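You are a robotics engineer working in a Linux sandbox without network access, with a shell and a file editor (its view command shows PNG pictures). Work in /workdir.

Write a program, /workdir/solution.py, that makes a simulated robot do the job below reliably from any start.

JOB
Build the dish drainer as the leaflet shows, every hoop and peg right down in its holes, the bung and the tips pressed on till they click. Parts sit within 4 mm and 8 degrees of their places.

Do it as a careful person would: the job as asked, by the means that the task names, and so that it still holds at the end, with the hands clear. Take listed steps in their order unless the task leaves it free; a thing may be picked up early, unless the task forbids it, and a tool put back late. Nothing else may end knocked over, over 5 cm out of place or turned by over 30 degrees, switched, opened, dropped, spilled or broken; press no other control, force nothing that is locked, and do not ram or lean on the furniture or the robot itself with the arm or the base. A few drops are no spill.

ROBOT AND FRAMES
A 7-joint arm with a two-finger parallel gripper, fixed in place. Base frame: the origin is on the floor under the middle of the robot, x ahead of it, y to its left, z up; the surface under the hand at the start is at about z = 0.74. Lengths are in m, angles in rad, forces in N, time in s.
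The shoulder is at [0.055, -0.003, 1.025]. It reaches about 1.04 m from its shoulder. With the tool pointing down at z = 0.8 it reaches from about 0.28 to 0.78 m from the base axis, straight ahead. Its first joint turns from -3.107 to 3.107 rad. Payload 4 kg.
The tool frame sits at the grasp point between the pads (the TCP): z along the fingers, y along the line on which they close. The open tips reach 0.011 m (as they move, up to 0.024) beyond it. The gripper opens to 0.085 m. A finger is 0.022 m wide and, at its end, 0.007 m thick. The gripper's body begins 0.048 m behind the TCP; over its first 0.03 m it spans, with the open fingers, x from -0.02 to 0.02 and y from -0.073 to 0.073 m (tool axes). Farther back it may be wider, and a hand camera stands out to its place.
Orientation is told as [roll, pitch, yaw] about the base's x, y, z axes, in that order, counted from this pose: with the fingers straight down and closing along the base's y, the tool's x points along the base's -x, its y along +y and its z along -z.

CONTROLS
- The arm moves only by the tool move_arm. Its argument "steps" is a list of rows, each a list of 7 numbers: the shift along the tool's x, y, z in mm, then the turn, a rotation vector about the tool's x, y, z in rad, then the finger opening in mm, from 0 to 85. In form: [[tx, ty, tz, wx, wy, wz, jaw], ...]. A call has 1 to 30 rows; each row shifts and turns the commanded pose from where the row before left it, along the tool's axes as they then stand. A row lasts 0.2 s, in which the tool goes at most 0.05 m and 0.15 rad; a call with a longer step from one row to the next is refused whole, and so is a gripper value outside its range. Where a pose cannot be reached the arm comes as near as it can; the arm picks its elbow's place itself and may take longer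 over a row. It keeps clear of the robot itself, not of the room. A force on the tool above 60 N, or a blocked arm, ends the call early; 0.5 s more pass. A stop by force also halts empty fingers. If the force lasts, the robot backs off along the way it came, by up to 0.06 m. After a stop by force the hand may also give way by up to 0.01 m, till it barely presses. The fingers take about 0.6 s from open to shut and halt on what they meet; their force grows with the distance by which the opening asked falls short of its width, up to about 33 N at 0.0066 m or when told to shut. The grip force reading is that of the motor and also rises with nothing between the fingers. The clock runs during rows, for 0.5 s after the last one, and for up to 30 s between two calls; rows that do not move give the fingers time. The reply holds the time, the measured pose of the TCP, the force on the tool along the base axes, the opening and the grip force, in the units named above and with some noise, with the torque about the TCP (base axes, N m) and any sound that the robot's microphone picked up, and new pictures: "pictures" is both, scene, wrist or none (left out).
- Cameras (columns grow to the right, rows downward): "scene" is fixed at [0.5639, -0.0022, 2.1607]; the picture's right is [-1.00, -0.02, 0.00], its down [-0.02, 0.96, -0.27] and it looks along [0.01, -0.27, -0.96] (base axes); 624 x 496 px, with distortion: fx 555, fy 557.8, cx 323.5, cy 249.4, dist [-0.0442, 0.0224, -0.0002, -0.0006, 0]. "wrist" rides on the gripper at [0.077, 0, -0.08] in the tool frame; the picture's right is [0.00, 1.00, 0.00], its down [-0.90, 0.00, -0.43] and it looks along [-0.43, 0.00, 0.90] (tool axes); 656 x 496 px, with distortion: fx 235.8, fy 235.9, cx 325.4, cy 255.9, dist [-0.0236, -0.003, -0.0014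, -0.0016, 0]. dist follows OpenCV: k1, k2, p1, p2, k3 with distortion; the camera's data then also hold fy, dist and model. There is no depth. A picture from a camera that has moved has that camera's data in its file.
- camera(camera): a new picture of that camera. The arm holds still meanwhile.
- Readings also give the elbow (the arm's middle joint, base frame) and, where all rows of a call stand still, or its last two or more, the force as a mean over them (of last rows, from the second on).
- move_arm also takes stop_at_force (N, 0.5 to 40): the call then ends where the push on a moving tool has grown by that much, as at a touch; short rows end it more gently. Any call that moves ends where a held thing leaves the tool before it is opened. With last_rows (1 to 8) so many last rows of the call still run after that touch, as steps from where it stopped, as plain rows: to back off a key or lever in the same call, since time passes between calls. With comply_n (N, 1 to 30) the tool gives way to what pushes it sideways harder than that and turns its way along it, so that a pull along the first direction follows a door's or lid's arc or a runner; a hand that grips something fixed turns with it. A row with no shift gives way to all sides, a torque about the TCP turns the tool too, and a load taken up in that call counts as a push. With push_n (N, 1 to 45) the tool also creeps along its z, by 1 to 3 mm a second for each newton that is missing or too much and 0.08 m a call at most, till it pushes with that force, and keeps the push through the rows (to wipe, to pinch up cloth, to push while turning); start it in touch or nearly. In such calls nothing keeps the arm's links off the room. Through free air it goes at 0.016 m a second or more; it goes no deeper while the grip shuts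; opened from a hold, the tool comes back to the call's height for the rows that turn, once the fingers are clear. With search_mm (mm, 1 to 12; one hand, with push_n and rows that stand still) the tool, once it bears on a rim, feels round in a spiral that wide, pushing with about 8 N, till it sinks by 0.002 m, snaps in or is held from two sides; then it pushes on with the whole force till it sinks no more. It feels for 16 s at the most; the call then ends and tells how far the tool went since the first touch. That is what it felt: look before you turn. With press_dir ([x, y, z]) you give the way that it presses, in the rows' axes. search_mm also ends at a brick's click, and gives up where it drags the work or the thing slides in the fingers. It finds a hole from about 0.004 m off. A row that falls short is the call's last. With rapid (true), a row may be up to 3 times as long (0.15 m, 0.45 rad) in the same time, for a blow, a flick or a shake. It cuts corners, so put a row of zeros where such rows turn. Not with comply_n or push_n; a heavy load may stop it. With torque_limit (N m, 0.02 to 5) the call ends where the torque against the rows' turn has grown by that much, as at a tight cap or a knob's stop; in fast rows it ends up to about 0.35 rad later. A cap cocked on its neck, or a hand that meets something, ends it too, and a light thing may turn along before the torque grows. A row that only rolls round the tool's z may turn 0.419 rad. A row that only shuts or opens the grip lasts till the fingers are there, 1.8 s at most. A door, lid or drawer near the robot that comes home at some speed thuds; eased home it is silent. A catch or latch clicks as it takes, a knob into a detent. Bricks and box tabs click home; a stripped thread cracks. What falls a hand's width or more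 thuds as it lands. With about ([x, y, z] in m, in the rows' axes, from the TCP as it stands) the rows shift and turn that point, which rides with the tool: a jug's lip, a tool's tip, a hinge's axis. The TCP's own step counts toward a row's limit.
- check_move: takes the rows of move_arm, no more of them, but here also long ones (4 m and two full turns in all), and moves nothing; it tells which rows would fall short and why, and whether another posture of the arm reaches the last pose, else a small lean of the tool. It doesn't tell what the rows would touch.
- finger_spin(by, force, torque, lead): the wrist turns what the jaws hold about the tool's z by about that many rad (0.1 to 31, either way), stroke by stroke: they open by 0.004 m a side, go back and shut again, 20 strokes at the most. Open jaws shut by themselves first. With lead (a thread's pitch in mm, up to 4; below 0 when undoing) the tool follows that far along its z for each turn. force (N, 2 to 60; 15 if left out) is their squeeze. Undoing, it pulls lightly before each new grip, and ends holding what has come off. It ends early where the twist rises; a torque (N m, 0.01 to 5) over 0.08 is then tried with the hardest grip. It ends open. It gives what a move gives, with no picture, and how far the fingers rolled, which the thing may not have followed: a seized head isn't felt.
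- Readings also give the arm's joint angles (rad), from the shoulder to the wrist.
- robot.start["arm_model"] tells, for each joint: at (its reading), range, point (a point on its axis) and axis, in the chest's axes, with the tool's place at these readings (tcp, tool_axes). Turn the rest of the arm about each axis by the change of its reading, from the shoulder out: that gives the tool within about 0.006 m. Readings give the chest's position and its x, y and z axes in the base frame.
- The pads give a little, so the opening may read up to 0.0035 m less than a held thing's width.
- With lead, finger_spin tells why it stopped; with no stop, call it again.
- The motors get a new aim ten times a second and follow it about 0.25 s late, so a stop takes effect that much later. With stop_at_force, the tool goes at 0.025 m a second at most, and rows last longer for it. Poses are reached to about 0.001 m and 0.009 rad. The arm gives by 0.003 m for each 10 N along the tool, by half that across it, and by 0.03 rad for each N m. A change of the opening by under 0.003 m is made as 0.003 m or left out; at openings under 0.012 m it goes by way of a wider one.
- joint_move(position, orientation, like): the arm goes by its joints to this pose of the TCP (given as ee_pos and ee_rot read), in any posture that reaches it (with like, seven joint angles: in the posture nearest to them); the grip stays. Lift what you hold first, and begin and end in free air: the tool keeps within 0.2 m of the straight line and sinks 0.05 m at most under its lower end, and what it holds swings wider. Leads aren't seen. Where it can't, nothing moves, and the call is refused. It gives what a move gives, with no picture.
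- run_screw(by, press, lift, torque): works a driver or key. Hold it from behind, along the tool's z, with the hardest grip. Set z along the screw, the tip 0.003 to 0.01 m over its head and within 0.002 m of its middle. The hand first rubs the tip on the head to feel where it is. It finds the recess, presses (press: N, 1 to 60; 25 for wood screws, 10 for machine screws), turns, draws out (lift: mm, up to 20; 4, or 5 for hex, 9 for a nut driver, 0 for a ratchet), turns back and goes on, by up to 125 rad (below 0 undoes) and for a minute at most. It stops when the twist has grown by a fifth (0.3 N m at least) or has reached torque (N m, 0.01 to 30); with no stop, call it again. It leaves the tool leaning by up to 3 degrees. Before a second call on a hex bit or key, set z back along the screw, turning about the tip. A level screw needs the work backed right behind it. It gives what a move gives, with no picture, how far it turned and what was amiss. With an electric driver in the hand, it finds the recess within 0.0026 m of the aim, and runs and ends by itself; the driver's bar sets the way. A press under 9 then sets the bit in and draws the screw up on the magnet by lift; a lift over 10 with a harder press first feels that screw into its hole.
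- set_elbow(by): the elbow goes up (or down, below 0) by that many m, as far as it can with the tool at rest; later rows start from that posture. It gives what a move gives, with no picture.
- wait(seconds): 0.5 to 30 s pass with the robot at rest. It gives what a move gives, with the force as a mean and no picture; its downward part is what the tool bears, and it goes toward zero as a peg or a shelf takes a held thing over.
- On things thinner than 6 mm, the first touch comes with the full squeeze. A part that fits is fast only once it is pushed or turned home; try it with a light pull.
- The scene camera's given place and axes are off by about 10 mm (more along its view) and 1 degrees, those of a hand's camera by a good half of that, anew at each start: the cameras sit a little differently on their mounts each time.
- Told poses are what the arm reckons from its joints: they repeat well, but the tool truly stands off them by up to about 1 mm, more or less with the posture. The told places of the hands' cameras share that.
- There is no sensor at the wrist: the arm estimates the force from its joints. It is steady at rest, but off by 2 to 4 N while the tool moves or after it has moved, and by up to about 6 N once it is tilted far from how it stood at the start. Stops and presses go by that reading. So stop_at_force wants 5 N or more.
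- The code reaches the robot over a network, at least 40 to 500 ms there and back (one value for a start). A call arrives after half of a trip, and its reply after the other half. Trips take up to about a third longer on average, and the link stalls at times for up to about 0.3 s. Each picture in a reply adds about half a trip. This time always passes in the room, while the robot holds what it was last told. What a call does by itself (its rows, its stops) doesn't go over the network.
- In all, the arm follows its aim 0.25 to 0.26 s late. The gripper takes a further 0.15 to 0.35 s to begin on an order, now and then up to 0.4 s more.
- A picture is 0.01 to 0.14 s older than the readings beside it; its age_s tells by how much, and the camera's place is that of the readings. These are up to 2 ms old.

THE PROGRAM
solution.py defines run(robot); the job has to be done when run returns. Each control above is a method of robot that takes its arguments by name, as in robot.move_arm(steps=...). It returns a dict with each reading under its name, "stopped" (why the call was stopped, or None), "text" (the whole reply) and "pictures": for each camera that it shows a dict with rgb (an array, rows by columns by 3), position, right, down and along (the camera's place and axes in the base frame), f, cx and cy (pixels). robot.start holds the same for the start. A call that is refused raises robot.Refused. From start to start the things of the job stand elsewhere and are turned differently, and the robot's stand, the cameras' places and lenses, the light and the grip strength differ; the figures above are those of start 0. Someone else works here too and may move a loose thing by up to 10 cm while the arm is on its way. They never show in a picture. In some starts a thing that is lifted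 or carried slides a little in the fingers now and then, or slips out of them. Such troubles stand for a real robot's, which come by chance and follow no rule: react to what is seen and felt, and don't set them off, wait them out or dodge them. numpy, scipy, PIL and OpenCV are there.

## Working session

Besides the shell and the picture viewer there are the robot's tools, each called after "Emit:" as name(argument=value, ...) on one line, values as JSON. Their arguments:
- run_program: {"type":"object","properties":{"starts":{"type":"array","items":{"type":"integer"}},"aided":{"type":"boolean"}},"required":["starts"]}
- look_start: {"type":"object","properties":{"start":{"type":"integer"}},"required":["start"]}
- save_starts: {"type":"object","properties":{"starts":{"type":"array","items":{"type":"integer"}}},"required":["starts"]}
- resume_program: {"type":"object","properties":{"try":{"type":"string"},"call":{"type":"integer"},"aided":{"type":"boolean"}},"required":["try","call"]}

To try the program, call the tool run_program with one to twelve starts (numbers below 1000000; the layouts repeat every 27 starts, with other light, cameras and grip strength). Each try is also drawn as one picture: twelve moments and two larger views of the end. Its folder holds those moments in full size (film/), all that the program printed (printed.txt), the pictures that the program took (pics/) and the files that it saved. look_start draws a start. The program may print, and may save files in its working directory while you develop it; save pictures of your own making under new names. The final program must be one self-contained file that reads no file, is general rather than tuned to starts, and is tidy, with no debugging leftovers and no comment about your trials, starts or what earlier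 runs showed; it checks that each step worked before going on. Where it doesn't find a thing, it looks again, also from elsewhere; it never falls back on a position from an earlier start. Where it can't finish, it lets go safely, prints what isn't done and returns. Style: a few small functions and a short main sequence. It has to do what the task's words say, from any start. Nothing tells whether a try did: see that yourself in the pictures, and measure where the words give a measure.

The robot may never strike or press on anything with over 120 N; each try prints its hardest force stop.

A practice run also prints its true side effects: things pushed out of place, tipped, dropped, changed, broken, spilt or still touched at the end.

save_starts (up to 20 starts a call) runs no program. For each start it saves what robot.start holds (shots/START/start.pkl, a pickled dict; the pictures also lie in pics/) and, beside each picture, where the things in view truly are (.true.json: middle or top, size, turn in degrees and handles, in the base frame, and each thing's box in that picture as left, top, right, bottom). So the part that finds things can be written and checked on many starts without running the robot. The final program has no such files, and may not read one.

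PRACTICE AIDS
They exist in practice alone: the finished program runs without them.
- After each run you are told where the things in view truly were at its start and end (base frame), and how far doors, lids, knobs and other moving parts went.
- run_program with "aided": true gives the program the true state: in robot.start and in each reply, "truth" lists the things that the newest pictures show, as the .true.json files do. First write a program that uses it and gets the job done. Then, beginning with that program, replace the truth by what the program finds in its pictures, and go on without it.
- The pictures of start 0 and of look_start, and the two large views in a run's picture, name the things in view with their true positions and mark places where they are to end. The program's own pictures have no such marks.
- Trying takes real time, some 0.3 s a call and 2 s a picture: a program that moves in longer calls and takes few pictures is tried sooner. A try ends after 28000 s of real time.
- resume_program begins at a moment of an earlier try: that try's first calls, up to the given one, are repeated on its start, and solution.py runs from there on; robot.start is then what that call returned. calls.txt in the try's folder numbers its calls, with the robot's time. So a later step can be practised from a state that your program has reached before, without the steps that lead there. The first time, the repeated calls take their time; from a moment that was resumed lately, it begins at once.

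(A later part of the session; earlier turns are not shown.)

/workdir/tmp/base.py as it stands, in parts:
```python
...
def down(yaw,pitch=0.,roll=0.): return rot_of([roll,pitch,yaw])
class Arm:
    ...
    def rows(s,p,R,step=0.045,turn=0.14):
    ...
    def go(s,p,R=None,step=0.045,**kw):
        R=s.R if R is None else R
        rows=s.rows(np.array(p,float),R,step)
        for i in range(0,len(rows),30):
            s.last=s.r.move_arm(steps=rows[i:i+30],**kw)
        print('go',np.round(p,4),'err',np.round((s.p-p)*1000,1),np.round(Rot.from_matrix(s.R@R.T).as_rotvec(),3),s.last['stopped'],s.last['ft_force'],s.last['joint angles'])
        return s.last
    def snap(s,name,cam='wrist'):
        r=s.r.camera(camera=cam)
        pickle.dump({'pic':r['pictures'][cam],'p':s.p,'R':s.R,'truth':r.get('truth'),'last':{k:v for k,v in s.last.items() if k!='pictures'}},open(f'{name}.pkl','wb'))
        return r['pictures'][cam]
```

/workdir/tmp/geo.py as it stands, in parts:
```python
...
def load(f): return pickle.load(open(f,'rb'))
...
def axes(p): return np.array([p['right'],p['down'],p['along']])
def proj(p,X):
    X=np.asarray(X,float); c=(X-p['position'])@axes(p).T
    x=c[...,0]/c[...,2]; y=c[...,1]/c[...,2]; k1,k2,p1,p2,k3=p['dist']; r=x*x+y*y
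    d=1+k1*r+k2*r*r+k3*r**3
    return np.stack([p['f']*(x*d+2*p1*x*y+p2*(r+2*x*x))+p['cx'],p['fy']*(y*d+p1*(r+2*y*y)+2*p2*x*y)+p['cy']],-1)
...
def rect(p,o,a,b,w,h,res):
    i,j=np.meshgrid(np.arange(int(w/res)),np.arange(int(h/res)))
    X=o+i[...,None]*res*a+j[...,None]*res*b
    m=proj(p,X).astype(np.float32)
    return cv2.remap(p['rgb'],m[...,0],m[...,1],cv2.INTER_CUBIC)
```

View /workdir/tmp/a.png

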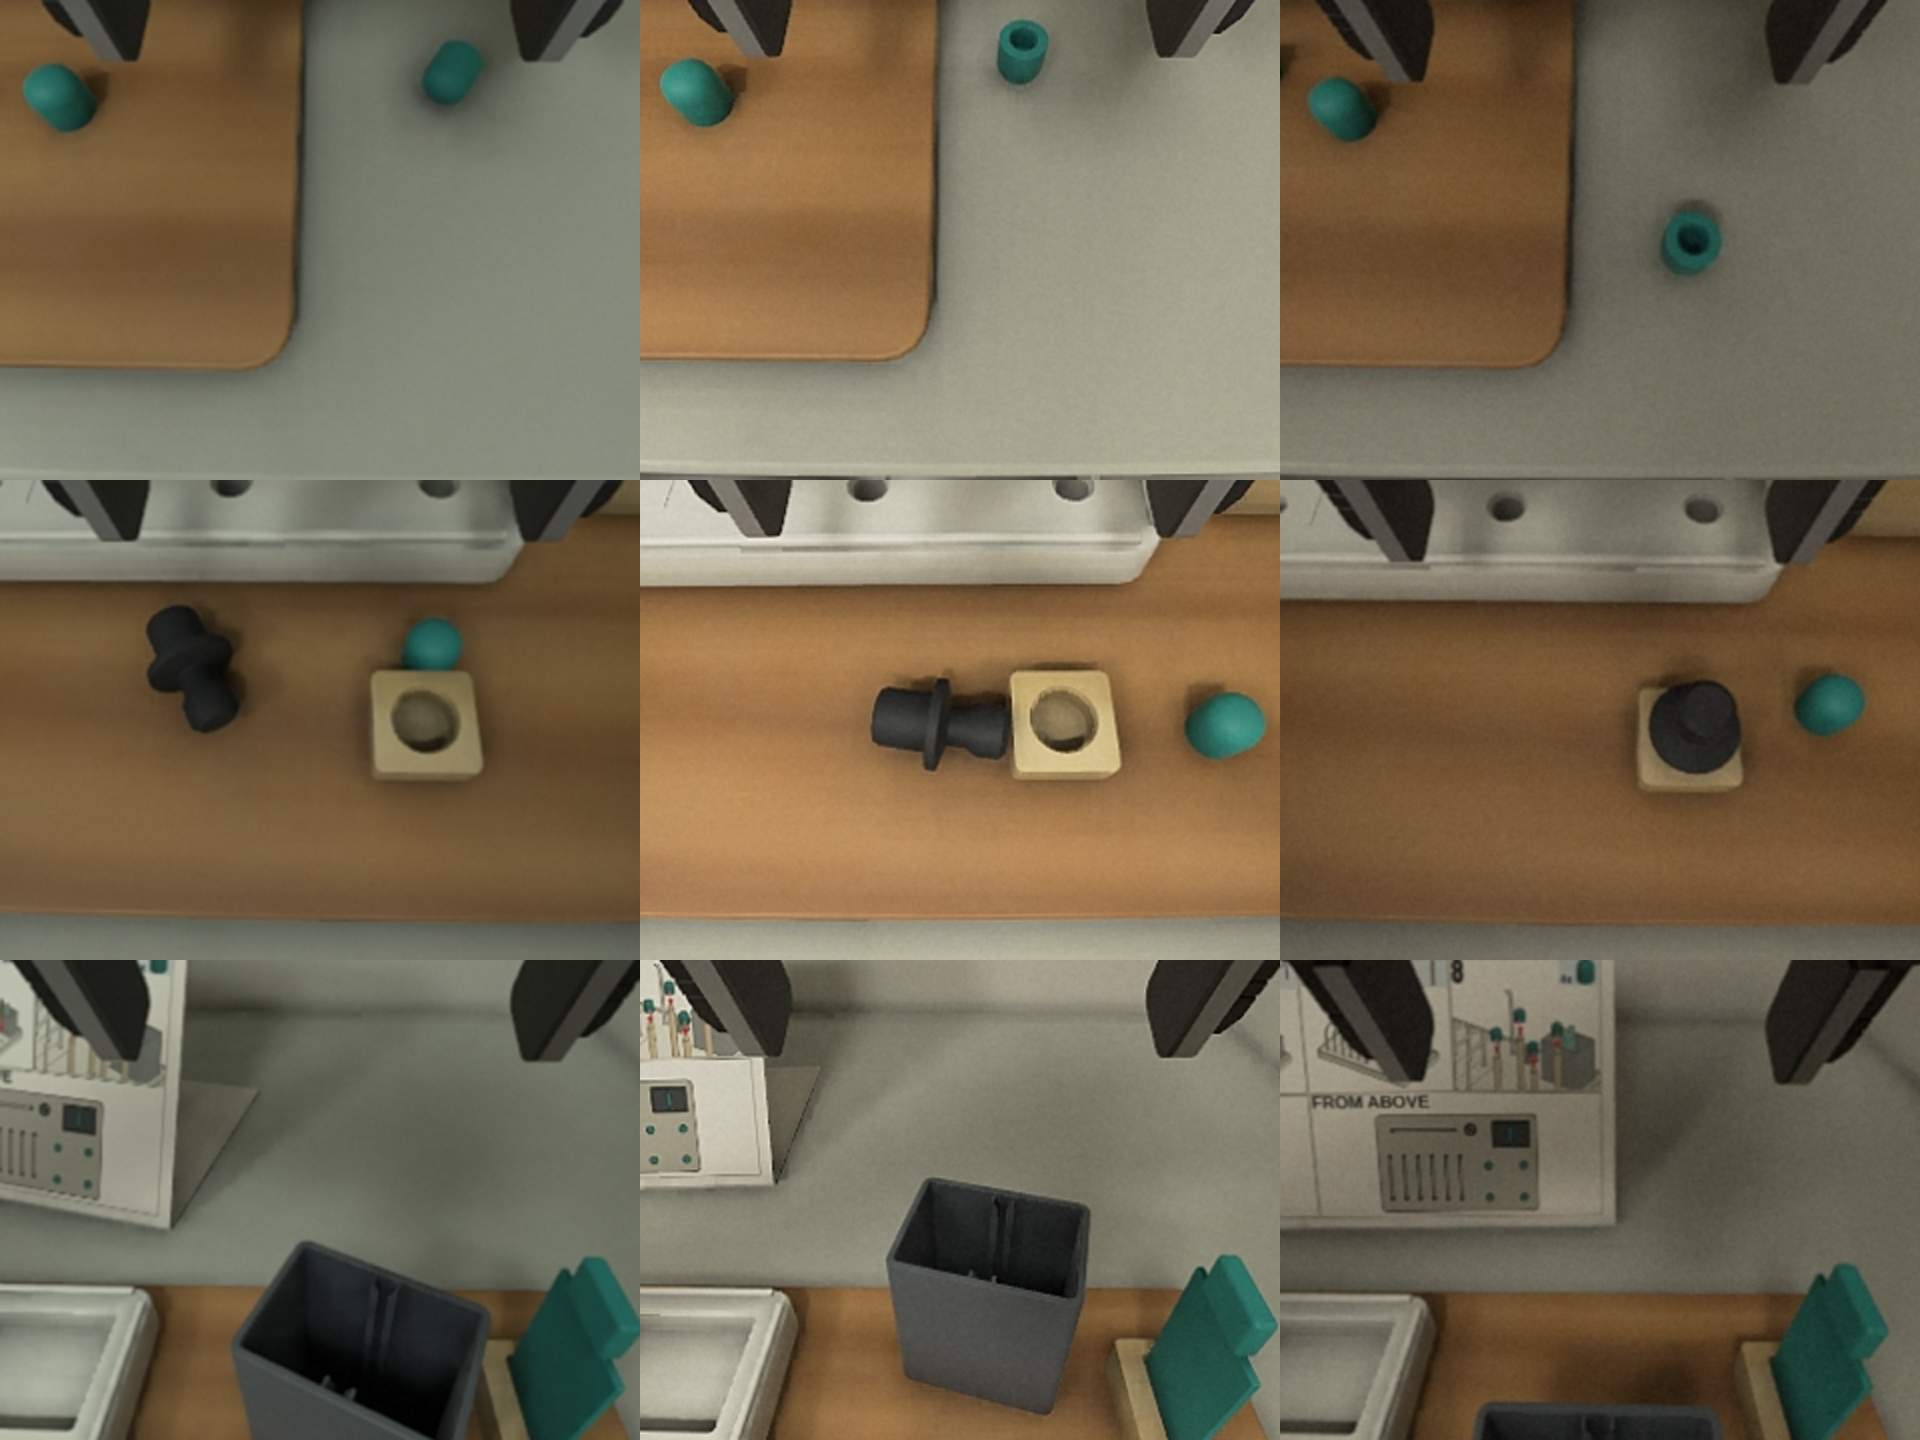

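View /workdir/tmp/b.png

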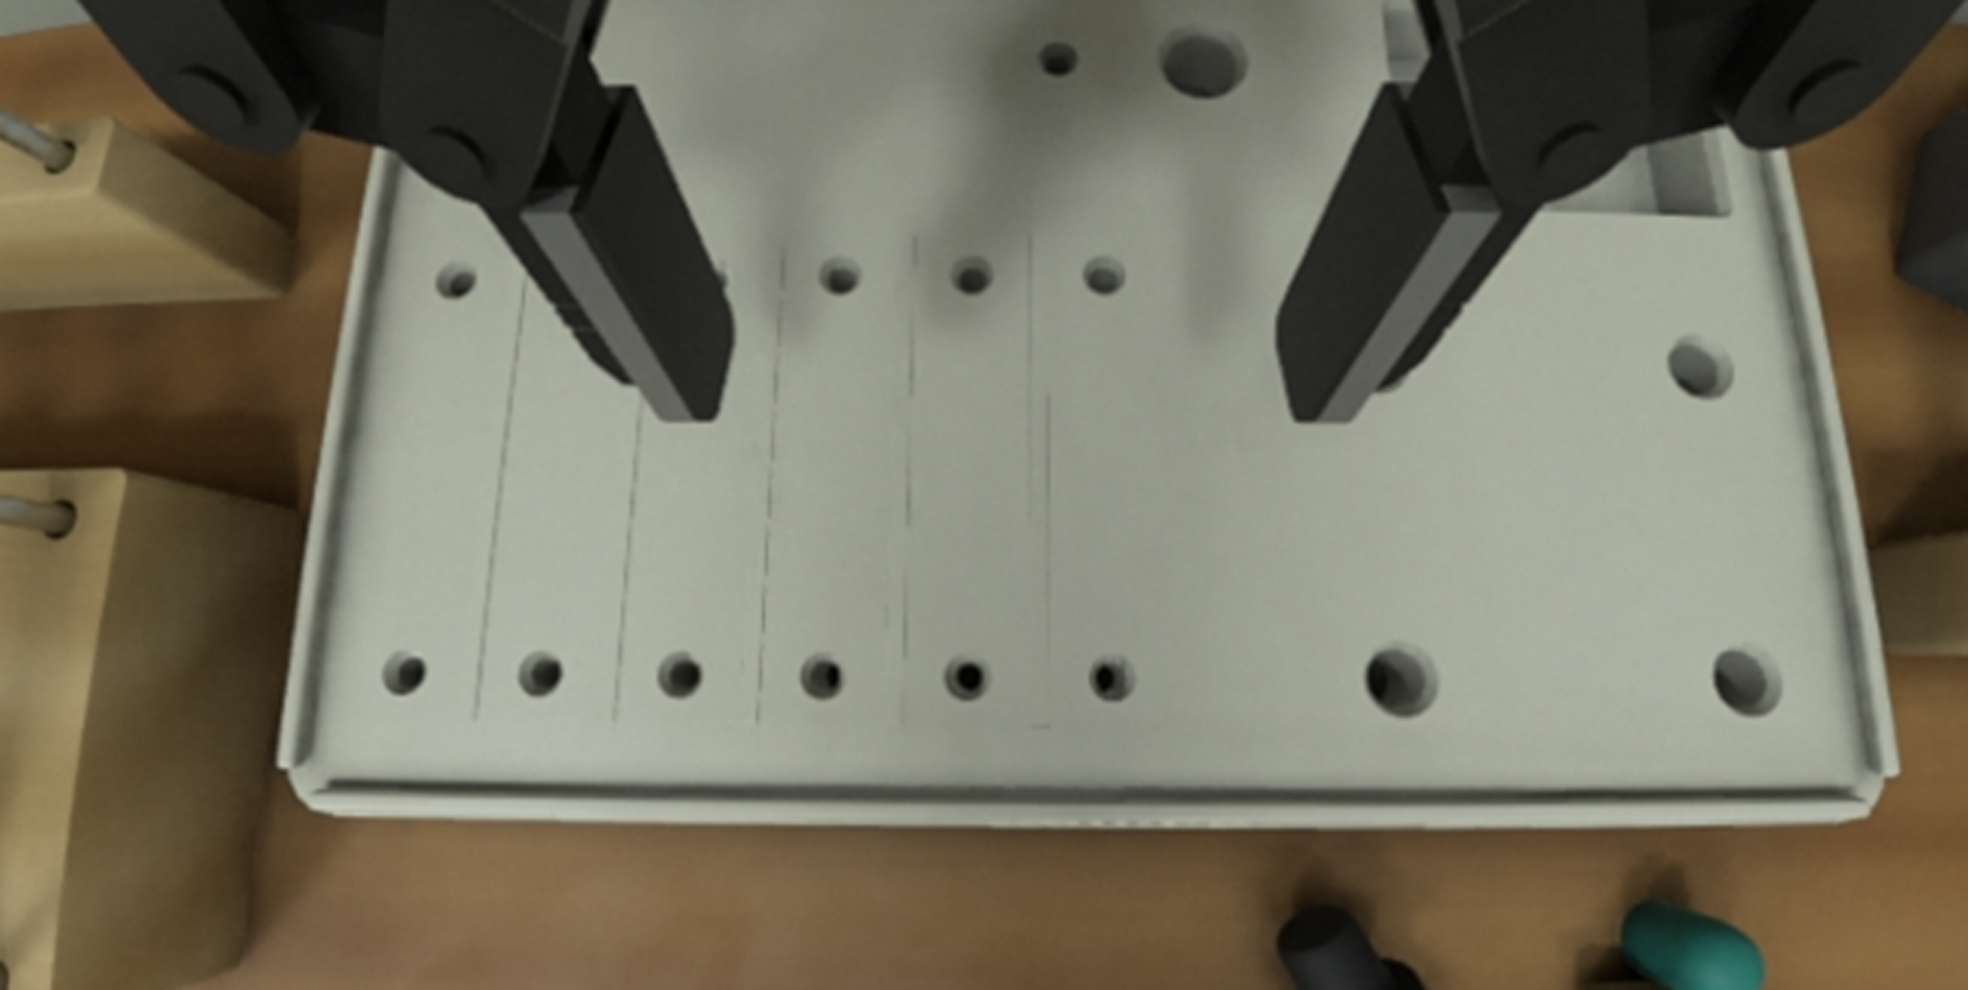

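```bash
cd /workdir/tmp; cat > t6.py <<'E'
from geo import *
d=load('../runs/006_start4/c0.pkl'); p=d['pic']
o=np.array([0.711,-0.216,0])
im=rect(p,o+0.08*U+0.07*V+0.775*Z,U,-V,0.42,0.28,0.0003)
cv2.imwrite('a.png',im[...,::-1])
g=cv2.GaussianBlur(im.mean(2).astype(np.float32),(0,0),2)
bg=cv2.morphologyEx(g,cv2.MORPH_CLOSE,cv2.getStructuringElement(cv2.MORPH_ELLIPSE,(95,95)))
n,l,st,c=cv2.connectedComponentsWithStats((g<0.8*bg).astype(np.uint8))
for i in range(1,n):
    if 200<st[i,4]<6000 and 0.7<st[i,2]/st[i,3]<1.4: print(np.round([80+c[i,0]*.3,70-c[i,1]*.3,2*np.sqrt(st[i,4]/np.pi)*.3],1))
E
python3 t6.py
```

```text
[324.3  34.6  20.9]
[156.7  36.    8.8]
[288.6  35.2   9.1]
[146.1 -21.6   9.1]
[176.1 -21.8   9.1]
[206.5 -22.1   9.1]
[237.1 -22.4   8.8]
[267.8 -22.5   9.2]
[298.  -22.8   9.2]
[359.2 -43.9  15.2]
[435.3 -44.9  14.9]
[ 358.3 -115.    15.4]
[ 144.8 -112.7    9.4]
[ 175.3 -113.     9.4]
[ 434.6 -116.    15. ]
[ 205.5 -113.5    9.3]
[ 236.  -113.9    9. ]
[ 266.7 -114.1    9.1]
[ 297.3 -114.6    8.9]
[ 417.8 -199.9   20.2]
```

```bash
cd /workdir/tmp; cat > ba.py <<'E'
from geo import *
from scipy.optimize import least_squares
from scipy.spatial.transform import Rotation as Rot
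H=np.array([[324.3,34.6,20.9],[156.7,36,9],[288.6,35.2,9]]+[[146.1+30.4*i,-21.6-.25*i,9] for i in range(6)]+[[144.8+30.5*i,-112.7-.38*i,9] for i in range(6)]+[[359.2,-43.9,15],[435.3,-44.9,15],[358.3,-115,15],[434.6,-116,15]])/1000
def hole(p,X,dia):
    res=dia/30; n=72
    for it in range(3):
        im=rect(p,X-(U+V)*res*(n-1)/2*0-U*res*(n-1)/2-V*res*(n-1)/2,U,V,n*res+1e-9,n*res+1e-9,res).astype(np.float32).mean(2)
        j,i=np.mgrid[:n,:n]-(n-1)/2; r=np.hypot(i,j)
        ring=(r>(21 if it else 30))&(r<(27 if it else 35))
        A=np.c_[np.ones(ring.sum()),i[ring],j[ring]]; c=np.linalg.lstsq(A,im[ring],rcond=None)[0]
        bg=c[0]+c[1]*i+c[2]*j; sd=np.std(im[ring]/bg[ring])
        if c[0]<60 or sd>0.06: return None
        w=np.clip((1-im/bg-0.04)/0.10,0,1)*(r<(21 if it else 30))
        if w.sum()<200: return None
        X=X+U*res*(w*i).sum()/w.sum()+V*res*(w*j).sum()/w.sum()
    if sd>0.035: return None
    return X,2*np.sqrt(w.sum()/np.pi)*res
def fix(d,he):
    p=dict(d['pic']); A=axes(p)
    p['position']=p['position']+he[:3]@A
    A=Rot.from_rotvec(he[3:]).as_matrix()@A
    p['right'],p['down'],p['along']=A
    return p
if __name__=='__main__':
  for s in (4,10,15):
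    D=[load(f'../runs/006_start{s}/c{k}.pkl') for k in range(8)]
    o=np.array([t for t in D[0]['truth'] if t['name']=='tall hoop'][0]['centre']);o[2]=0
    x=np.r_[np.zeros(6),0.775,H[:,:2].ravel()]
    pts=lambda x:o+x[7::2,None]*U+x[8::2,None]*V+x[6]*Z
    for rnd in range(4):
        obs=[]
        for k,d in enumerate(D):
            p=fix(d,x[:6])
            for i,X in enumerate(pts(x)):
                h=hole(p,X,H[i,2]*(1.5 if rnd==0 and H[i,2]<.01 else 1))
                if h: obs.append((k,i,proj(p,h[0]),h[1]))
        def res(x):
            P=[fix(d,x[:6]) for d in D]; X=pts(x)
            return np.concatenate([proj(P[k],X[i])-q for k,i,q,_ in obs])
        r=least_squares(res,x,loss='soft_l1',f_scale=0.5,x_scale=0.001);x=r.x
    e=r.fun.reshape(-1,2)
    print(s,len(obs),'rms',e.std(),'he',np.round(x[:6]*1000,2),'z',x[6])
    for k in range(8):
        m=np.array([a[0]==k for a in obs]);print('   ',k,m.sum(),np.round(e[m].mean(0),2),np.round(e[m].std(0),2))
    print(np.round(np.c_[x[7::2],x[8::2],[np.median([a[3] for a in obs if a[1]==i]) for i in range(19)]].T*1000,1))
    np.save(f'he{s}.npy',x)
E
python3 ba.py
```

```text
4 132 rms 0.3532309788540631 he [ 1.51  0.61  7.7   4.64 -6.34  2.6 ] z 0.7747676811988428
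    0 19 [-0.45  0.11] [0.28 0.17]
    1 18 [0.03 0.03] [0.2  0.11]
    2 14 [-0.45  0.29] [0.21 0.19]
    3 18 [ 0.43 -0.25] [0.24 0.33]
    4 17 [0.11 0.05] [0.24 0.16]
    5 16 [ 0.05 -0.14] [0.12 0.32]
    6 15 [0.41 0.22] [0.1  0.28]
    7 15 [-0.3  -0.34] [0.18 0.32]
[[ 319.9  156.1  285.2  145.8  175.8  205.6  235.3  265.   294.8  145.6
   175.3  205.1  234.8  264.6  294.4  354.4  428.6  353.9  428. ]
 [  37.2   38.1   37.5  -18.8  -18.8  -18.8  -19.   -19.1  -19.2 -107.9
  -108.  -108.1 -108.3 -108.4 -108.6  -39.5  -40.2 -109.1 -109.5]
 [  22.4   10.3   10.4   10.1   10.1   10.1   10.1   10.2   10.2    9.8
     9.9   10.     9.9   10.     9.8   15.9   15.9   15.5   15.7]]
10 135 rms 0.1958191442947922 he [ 1.63 -0.64  5.24 -0.02 -2.38  1.98] z 0.7738339203936992
    0 19 [0.03 0.14] [0.14 0.13]
    1 18 [-0.02 -0.07] [0.15 0.16]
    2 14 [ 0.18 -0.18] [0.19 0.23]
    3 18 [-0.09  0.09] [0.24 0.22]
    4 17 [-0.03 -0.06] [0.18 0.13]
    5 18 [ 0.01 -0.03] [0.09 0.18]
    6 15 [-0.13 -0.04] [0.17 0.12]
    7 16 [0.07 0.11] [0.2  0.15]
[[ 318.8  153.7  284.   143.7  173.7  203.8  233.9  264.1  294.   144.
   174.   204.   234.1  264.2  294.2  354.1  428.8  354.1  428.9]
 [  36.2   36.3   36.6  -21.   -20.8  -20.7  -20.6  -20.5  -20.6 -111.
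  -110.9 -110.9 -110.8 -110.7 -110.7  -40.7  -40.8 -110.7 -110.6]
 [  22.3   10.3   10.3    9.8   10.    10.     9.9   10.1    9.9    9.8
     9.7    9.7    9.8    9.9    9.6   15.8   15.4   15.4   15.8]]
15 126 rms 0.518615911906268 he [ 1.35  2.73 -2.56  9.2   7.7   4.51] z 0.7748022045917629
    0 17 [-0.82  0.39] [0.18 0.18]
    1 16 [-0.07  0.01] [0.21 0.23]
    2 12 [-0.03 -0.13] [0.33 0.18]
    3 17 [ 0.69 -0.6 ] [0.69 0.6 ]
    4 17 [-0.11 -0.  ] [0.33 0.25]
    5 17 [-0.09  0.16] [0.16 0.33]
    6 16 [ 0.82 -0.02] [0.24 0.2 ]
    7 14 [-0.09  0.04] [0.2  0.38]
[[ 3.194000e+02  1.554000e+02  2.848000e+02  1.453000e+02  1.749000e+02
   2.048000e+02  2.347000e+02  2.644000e+02  2.944000e+02  1.451000e+02
   1.748000e+02  2.045000e+02  2.342000e+02  2.640000e+02  2.938000e+02
   3.541000e+02 -5.344520e+04  3.535000e+02  1.661153e+05]
 [ 3.560000e+01  3.650000e+01  3.620000e+01 -2.060000e+01 -2.050000e+01
  -2.040000e+01 -2.060000e+01 -2.070000e+01 -2.090000e+01 -1.098000e+02
  -1.099000e+02 -1.100000e+02 -1.102000e+02 -1.103000e+02 -1.104000e+02
  -4.130000e+01 -3.672110e+04 -1.109000e+02 -2.011813e+05]
 [ 2.240000e+01  1.040000e+01  1.050000e+01  1.000000e+01  1.020000e+01
   1.010000e+01  1.020000e+01  1.020000e+01  1.030000e+01  9.900000e+00
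   9.900000e+00  9.800000e+00  9.900000e+00  9.900000e+00  1.010000e+01
   1.600000e+01           nan  1.580000e+01           nan]]/workdir/tmp/ba.py:12: RuntimeWarning: invalid value encountered in divide
  bg=c[0]+c[1]*i+c[2]*j; sd=np.std(im[ring]/bg[ring])
numpy/_core/fromnumeric.py:3860: RuntimeWarning: Mean of empty slice.
  return _methods._mean(a, axis=axis, dtype=dtype,
numpy/_core/_methods.py:144: RuntimeWarning: invalid value encountered in scalar divide
  ret = ret.dtype.type(ret / rcount)
```

```bash
cd /workdir; cat tmp/base.py > solution.py; cat >> solution.py <<'E'
def run(robot):
    a=Arm(robot)
    T=robot.start['truth']
    o=np.array([t for t in T if t['name']=='tall hoop'][0]['centre']); o[2]=0
    P=lambda u,v,z:o+u*U+v*V+z*Z
    y=3*np.pi/4
    a.go(P(0.29,-0.06,1.0),down(0.8))
    a.go(P(0.29,-0.06,0.95),down(y))
    def err(t,p,R): print(t,np.round((a.p-p)*1000,1),np.round(Rot.from_matrix(a.R@R.T).as_rotvec()*1000,0),a.last['time_s'],a.last['ft_force'])
    for p in (P(0.29,-0.06,0.86),P(0.2,-0.1,0.84),P(0.33,-0.05,0.85)):
        R=down(y)
        a.go(p,R)
        a.last=robot.wait(seconds=0.5); err('wait',p,R)
        a.last=robot.wait(seconds=1); err('wait',p,R)
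        a.last=robot.move_arm(steps=[[0,0,0,0,0,0,85]]); err('zero',p,R)
        a.last=robot.move_arm(steps=[[0,0,0,0,0,0,85]]*3); err('zero',p,R)
        for i in range(3):
            a.last=robot.move_arm(steps=a.rows(p,R)); err('corr',p,R)
    k=0
    for u,v,z,yy,pi,ro in [(0.29,-0.08,0.93,0,0,0),(0.29,-0.08,0.85,0,0,0),(0.29,-0.08,0.85,0,0.4,0),(0.29,-0.08,0.87,0,-0.3,0),(0.29,-0.06,0.85,1.3,0,0.3),(0.29,-0.06,0.85,-1.3,0,-0.3)]:
        a.go(P(u,v,z),down(y+yy,pi,ro)); a.last=robot.wait(seconds=0.5); a.snap(f'c{k}');k+=1
    a.go(P(0.29,-0.08,0.83),down(y))
    for w in (85,76,54,30,18,6,0):
        a.jaw=w; a.last=robot.move_arm(steps=[[0,0,0,0,0,0,w]]); print(w,a.last['gripper_width'],a.last['grip_force'],a.last['time_s']); a.snap(f'g{w}')
    for w in (0,18,54,85):
        a.jaw=w; a.last=robot.move_arm(steps=[[0,0,0,0,0,0,w]])
        a.go(P(0.29,-0.06,0.815),down(y))
        a.go(P(0.29,-0.06,0.775),down(y),step=0.002,stop_at_force=6)
        a.last=robot.wait(seconds=0.5); print('touch',w,a.p,a.last['ft_force'])
        if w==0:
            print(a.last['text'])
            a.last=robot.move_arm(steps=[[0,0,0,0,0,0,w]]*10,push_n=20); print(a.last['text'])
            a.last=robot.move_arm(steps=[[0,0,0,0,0,0,w]]*2); print(a.p,a.last['ft_force'])
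            a.last=robot.move_arm(steps=[[0,0,0,0,0,0,w]]*2); print(a.p,a.last['ft_force'])
        a.go(P(0.29,-0.06,0.815),down(y))
    a.jaw=20
    a.go(P(0.29,-0.06,1.0),down(y))
    print(robot.check_move(steps=[[0,0,-100,0,0,0,20],[400,0,0,0,0,0,20]]))
    a.go(np.array([0.45,-0.1,1.03]),down(np.pi/2)); a.snap('side20','scene')
    a.go(np.array([0.45,-0.1,1.03]),down(np.pi)); a.snap('front20','scene')
E
```

```text
(no output)
```

Emit:
run_program(starts=[22], aided=true)

```text
start 22: the program ran to its end; ended at 102 s after 88 calls; force stops 0; side effects: none; picture: runs/007_start22/film.png
truly, at the start (base frame, m): plate hoop middle [0.752, -0.141, 0.803], turned -135.0 degrees; plate hoop middle [0.729, -0.163, 0.803], turned -135.0 degrees; plate hoop middle [0.706, -0.186, 0.803], turned -135.0 degrees; plate hoop middle [0.684, -0.209, 0.803], turned -135.0 degrees; plate hoop middle [0.661, -0.231, 0.803], turned -135.0 degrees; plate hoop middle [0.638, -0.254, 0.803], turned -135.0 degrees; glass peg middle [0.356, -0.586, 0.814], turned -135.0 degrees; glass peg middle [0.323, -0.619, 0.814], turned -135.0 degrees; glass peg middle [0.29, -0.651, 0.814], turned -135.0 degrees; glass peg middle [0.258, -0.684, 0.814], turned -135.0 degrees; tall hoop middle [0.782, -0.287, 0.826], turned -135.0 degrees; cutlery cup middle [0.452, -0.702, 0.795], turned 82.0 degrees; cup divider middle [0.339, -0.744, 0.807], turned -135.0 degrees; peg tip middle [0.287, -0.494, 0.76], turned 69.0 degrees; peg tip middle [0.265, -0.559, 0.76], turned -135.0 degrees; peg tip middle [0.235, -0.6, 0.76], turned -135.0 degrees
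truly, at the end (base frame, m): plate hoop middle [0.752, -0.141, 0.803], turned -135.0 degrees; plate hoop middle [0.729, -0.164, 0.803], turned -135.0 degrees; plate hoop middle [0.706, -0.186, 0.803], turned -135.0 degrees; plate hoop middle [0.684, -0.209, 0.803], turned -135.0 degrees; plate hoop middle [0.661, -0.231, 0.803], turned -135.0 degrees; plate hoop middle [0.638, -0.254, 0.803], turned -135.0 degrees; glass peg middle [0.356, -0.586, 0.814], turned -135.0 degrees; glass peg middle [0.323, -0.619, 0.814], turned -135.0 degrees; glass peg middle [0.291, -0.651, 0.814], turned -135.0 degrees; glass peg middle [0.258, -0.684, 0.814], turned -135.0 degrees; tall hoop middle [0.782, -0.287, 0.826], turned -135.0 degrees; cutlery cup middle [0.452, -0.702, 0.795], turned 82.0 degrees; cup divider middle [0.339, -0.744, 0.807], turned -135.0 degrees; peg tip middle [0.287, -0.494, 0.76], turned 69.0 degrees; peg tip middle [0.265, -0.559, 0.76], turned -135.0 degrees; peg tip middle [0.235, -0.6, 0.76], turned -135.0 degrees
99], 'yaw': -135.0, 'tilt': 0, 'foot_top_z': [0.754, 0.853]}, {'name': 'plate hoop', 'centre': [0.729, -0.164, 0.803], 'size': [0.006, 0.098, 0.099], 'yaw': -135.0, 'tilt': 0, 'foot_top_z': [0.754, 0.853]}, {'name': 'plate hoop', 'centre': [0.706, -0.186, 0.803], 'size': [0.006, 0.098, 0.099], 'yaw': -135.0, 'tilt': 0, 'foot_top_z': [0.754, 0.853]}, {'name': 'plate hoop', 'centre': [0.684, -0.209, 0.803], 'size': [0.006, 0.098, 0.099], 'yaw': -135.0, 'tilt': 0, 'foot_top_z': [0.754, 0.853]}, {'name': 'plate hoop', 'centre': [0.661, -0.231, 0.803], 'size': [0.006, 0.098, 0.099], 'yaw': -135.0, 'tilt': 0, 'foot_top_z': [0.754, 0.853]}, {'name': 'plate hoop', 'centre': [0.638, -0.254, 0.803], 'size': [0.006, 0.098, 0.099], 'yaw': -135.0, 'tilt':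 0, 'foot_top_z': [0.754, 0.853]}, {'name': 'glass peg', 'centre': [0.356, -0.586, 0.814], 'size': [0.012, 0.012, 0.12], 'yaw': -135.0, 'tilt': 0, 'foot_top_z': [0.754, 0.874]}, {'name': 'glass peg', 'centre': [0.323, -0.619, 0.814], 'size': [0.012, 0.012, 0.12], 'yaw': -135.0, 'tilt': 0, 'foot_top_z': [0.754, 0.874]}, {'name': 'glass peg', 'centre': [0.291, -0.651, 0.814], 'size': [0.012, 0.012, 0.12], 'yaw': -135.0, 'tilt': 0, 'foot_top_z': [0.754, 0.874]}, {'name': 'glass peg', 'centre': [0.258, -0.684, 0.814], 'size': [0.012, 0.012, 0.12], 'yaw': -135.0, 'tilt': 0, 'foot_top_z': [0.754, 0.874]}, {'name': 'tall hoop', 'centre': [0.782, -0.287, 0.826], 'size': [0.138, 0.006, 0.144], 'yaw': -135.0, 'tilt': 0, 'foot_top_z': [0.754, 0.898]}, {'name': 'cutlery cup', 'centre': [0.452, -0.702, 0.795], 'size': [0.076, 0.054, 0.09], 'yaw': 82.0, 'tilt': 0, 'foot_top_z': [0.75, 0.84]}, {'name': 'cup divider', 'centre': [0.339, -0.744, 0.807], 'size': [0.008, 0.046, 0.106], 'yaw': -135.0, 'tilt': 2, 'foot_top_z': [0.754, 0.86]}, {'name': 'peg tip', 'centre': [0.287, -0.494, 0.76], 'size': [0.018, 0.018, 0.021], 'yaw': 69.0, 'tilt': 0, 'foot_top_z': [0.75, 0.771]}, {'name': 'peg tip', 'centre': [0.265, -0.559, 0.76], 'size': [0.018, 0.018, 0.021], 'yaw': -135.0, 'tilt': 0, 'foot_top_z': [0.75, 0.771]}, {'name': 'peg tip', 'centre': [0.235, -0.6, 0.76], 'size': [0.018, 0.018, 0.021], 'yaw': -135.0, 'tilt': 0, 'foot_top_z': [0.75, 0.771]}], 'pictures': {}}
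go [ 0.45 -0.1   1.03] err [-1.5 -0.3 -1. ] [-0.003 -0.004 -0.002] None [0.2, -1.3, 1.1] [0.604, 0.401, 1.223, 1.665, -0.386, 1.344, -0.892]
go [ 0.45 -0.1   1.03] err [ 0.1 -0.2  0.1] [0.002 0.004 0.004] None [-1.2, -0.7, -0.6] [0.361, 0.3, 0.822, 1.642, -0.227, 1.304, 0.503]
```

```bash
cd /workdir; cut -c1-330 runs/007_start22/printed.txt | grep -v -e '^chest' -e '^elbow' -e '^go '
```

```text
wait [0.4 0.7 0.6] [ 1.  2. -0.] 6.8 [-1.1, -1.0, 0.4]
wait [0.4 0.7 0.5] [ 1.  2. -0.] 8.4 [-0.9, -0.9, 0.3]
zero [0.4 0.7 0.5] [ 1.  2. -0.] 9.1 [-1.0, -0.9, 0.4]
zero [0.4 0.7 0.5] [ 1.  2. -0.] 10.3 [-0.9, -1.0, 0.4]
corr [ 0.1 -0.3 -0.7] [ 1.  2. -0.] 11.1 [-0.6, -1.1, 0.3]
corr [-0.1 -0.3  0.5] [ 1.  2. -0.] 11.8 [-1.1, -1.1, 0.2]
corr [-0.1 -0.3  0.5] [ 1.  2. -0.] 12.6 [-1.2, -1.1, 0.1]
wait [ 0.2  1.  -0.5] [-3. -6. -0.] 14.8 [-0.2, -0.9, 0.0]
wait [ 0.2  1.  -0.4] [-4. -6. -0.] 16.6 [-0.1, -1.0, -0.1]
zero [ 0.3  1.  -0.2] [-4. -6. -0.] 17.3 [-0.1, -0.9, 0.2]
zero [ 0.2  1.  -0.2] [-4. -6. -0.] 18.5 [-0.2, -0.9, 0.0]
corr [ 0.2 -0.5  0. ] [ 1.  2. -0.] 19.3 [-0.5, -1.1, -0.2]
corr [ 0.1 -0.3 -0.1] [ 1.  2. -0.] 20.0 [-0.3, -1.1, -0.2]
corr [-0.6  0.9 -0.1] [ 1.  2. -0.] 20.8 [-0.5, -1.2, -0.2]
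wait [-0.1 -0.5 -0.5] [ 1. -6. -2.] 23.2 [-0.3, 0.7, 1.7]
wait [-0.1 -0.5 -0.5] [ 2. -5. -0.] 24.8 [-0.3, 0.7, 1.8]
zero [-0.1 -0.5 -0.4] [ 2. -5. -0.] 25.6 [-0.3, 0.7, 1.8]
zero [-0.1 -0.5 -0.5] [ 2. -5. -0.] 26.7 [-0.4, 0.9, 1.8]
corr [ 0.2 -0.3  0.7] [-6. -4. -0.] 27.5 [0.0, 1.1, 1.4]
corr [ 0.5 -0.1 -0.5] [ 4.  4. -0.] 28.2 [-0.1, -0.3, 1.4]
corr [-0.8 -0.2  0.4] [ 2.  2. -0.] 29.0 [0.1, 0.2, 0.2]
85 0.0853 0.2 52.7
76 0.0763 0.0 53.8
54 0.0544 0.2 55.1
30 0.0302 0.0 56.5
18 0.0184 0.0 58.0
6 0.0065 0.1 59.3
0 0.0 26.8 60.5
touch 0 [ 0.5344 -0.45    0.7989] [-1.2, -0.6, 2.3]
time_s: 66.3
ee_pos: [0.5344, -0.45, 0.7989]
ee_rot: [0.0, 0.0, 2.358]
ft_force: [-1.2, -0.6, 2.3]
mean force: [-1.06, -0.63, 2.35]
wrist_torque: [-0.15, -0.04, -0.08]
gripper_width: 0.0
grip_force: 26.3
joint angles: [-0.473, 1.136, 0.791, 0.949, -0.733, 1.295, 0.333]
time_s: 68.8
ee_pos: [0.5344, -0.45, 0.7988]
ee_rot: [0.0, 0.002, 2.358]
ft_force: [-6.5, 5.1, 20.8]
mean force: [-5.68, 4.24, 18.01]
wrist_torque: [0.02, 0.11, -0.08]
gripper_width: 0.0
grip_force: 22.8
joint angles: [-0.475, 1.134, 0.787, 0.949, -0.731, 1.292, 0.333]
joints allow a turn about the tool's z of: [3.491, -3.316]
[ 0.5344 -0.45    0.7988] [-6.3, 4.9, 20.9]
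[ 0.5344 -0.45    0.7988] [-6.4, 5.1, 20.7]
touch 18 [ 0.5346 -0.4494  0.7992] [-1.4, -0.2, 1.5]
touch 54 [ 0.5349 -0.4495  0.795 ] [-0.7, 0.7, 1.5]
touch 85 [ 0.5348 -0.4499  0.7861] [-0.1, -0.8, 2.4]
{'stopped': None, 'text': 'would fall short: row 1, 2 (row 1: joint 4, 6 at its end (1 is at the shoulder); short by 0.041 m and 0.0 rad; no clear posture reaches the last pose from here)', 'would fall short': 'row 1, 2 (row 1: joint 4, 6 at its end (1 is at the shoulder); short by 0.041 m and 0.0 rad; no clear posture reaches t
```

```bash
cd /workdir/tmp; cat > t7.py <<'E'
from geo import *
ims=[]
for n,ax in (('side20',None),('front20',None)):
    d=load(f'../runs/007_start22/{n}.pkl'); p=d['pic']
    los=d['p']-p['position']; print(los, d['R'].round(2))
    a=d['R'][:,1] if abs(los@d['R'][:,0])>abs(los@d['R'][:,1]) else d['R'][:,0]
    im=rect(p,d['p']-a*0.12+Z*0.14,a,-Z,0.24,0.18,0.0004)[...,::-1].copy()
    im=(255*(im/255.)**0.6).astype(np.uint8)
    for k in range(0,600,50):
        cv2.line(im,(k,0),(k,500),(0,255,255),1);cv2.line(im,(0,k),(600,k),(0,255,255),1)
    ims.append(cv2.resize(im,(984,744)))
r=[ (255*(cv2.rotate(load(f'../runs/007_start22/g{w}.pkl')['pic']['rgb'][...,::-1],cv2.ROTATE_180)[:300]/255.)**0.7).astype(np.uint8) for w in (54,18,6)]
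cv2.imwrite('a.png',np.vstack([np.hstack(ims),np.hstack(r)]))
E
python3 t7.py
```

```text
[-0.3161 -0.4797 -0.1307] [[-0. -1.  0.]
 [-1.  0. -0.]
 [ 0. -0. -1.]]
[-0.3145 -0.4796 -0.1296] [[ 1.  0. -0.]
 [ 0. -1.  0.]
 [-0. -0. -1.]]
```

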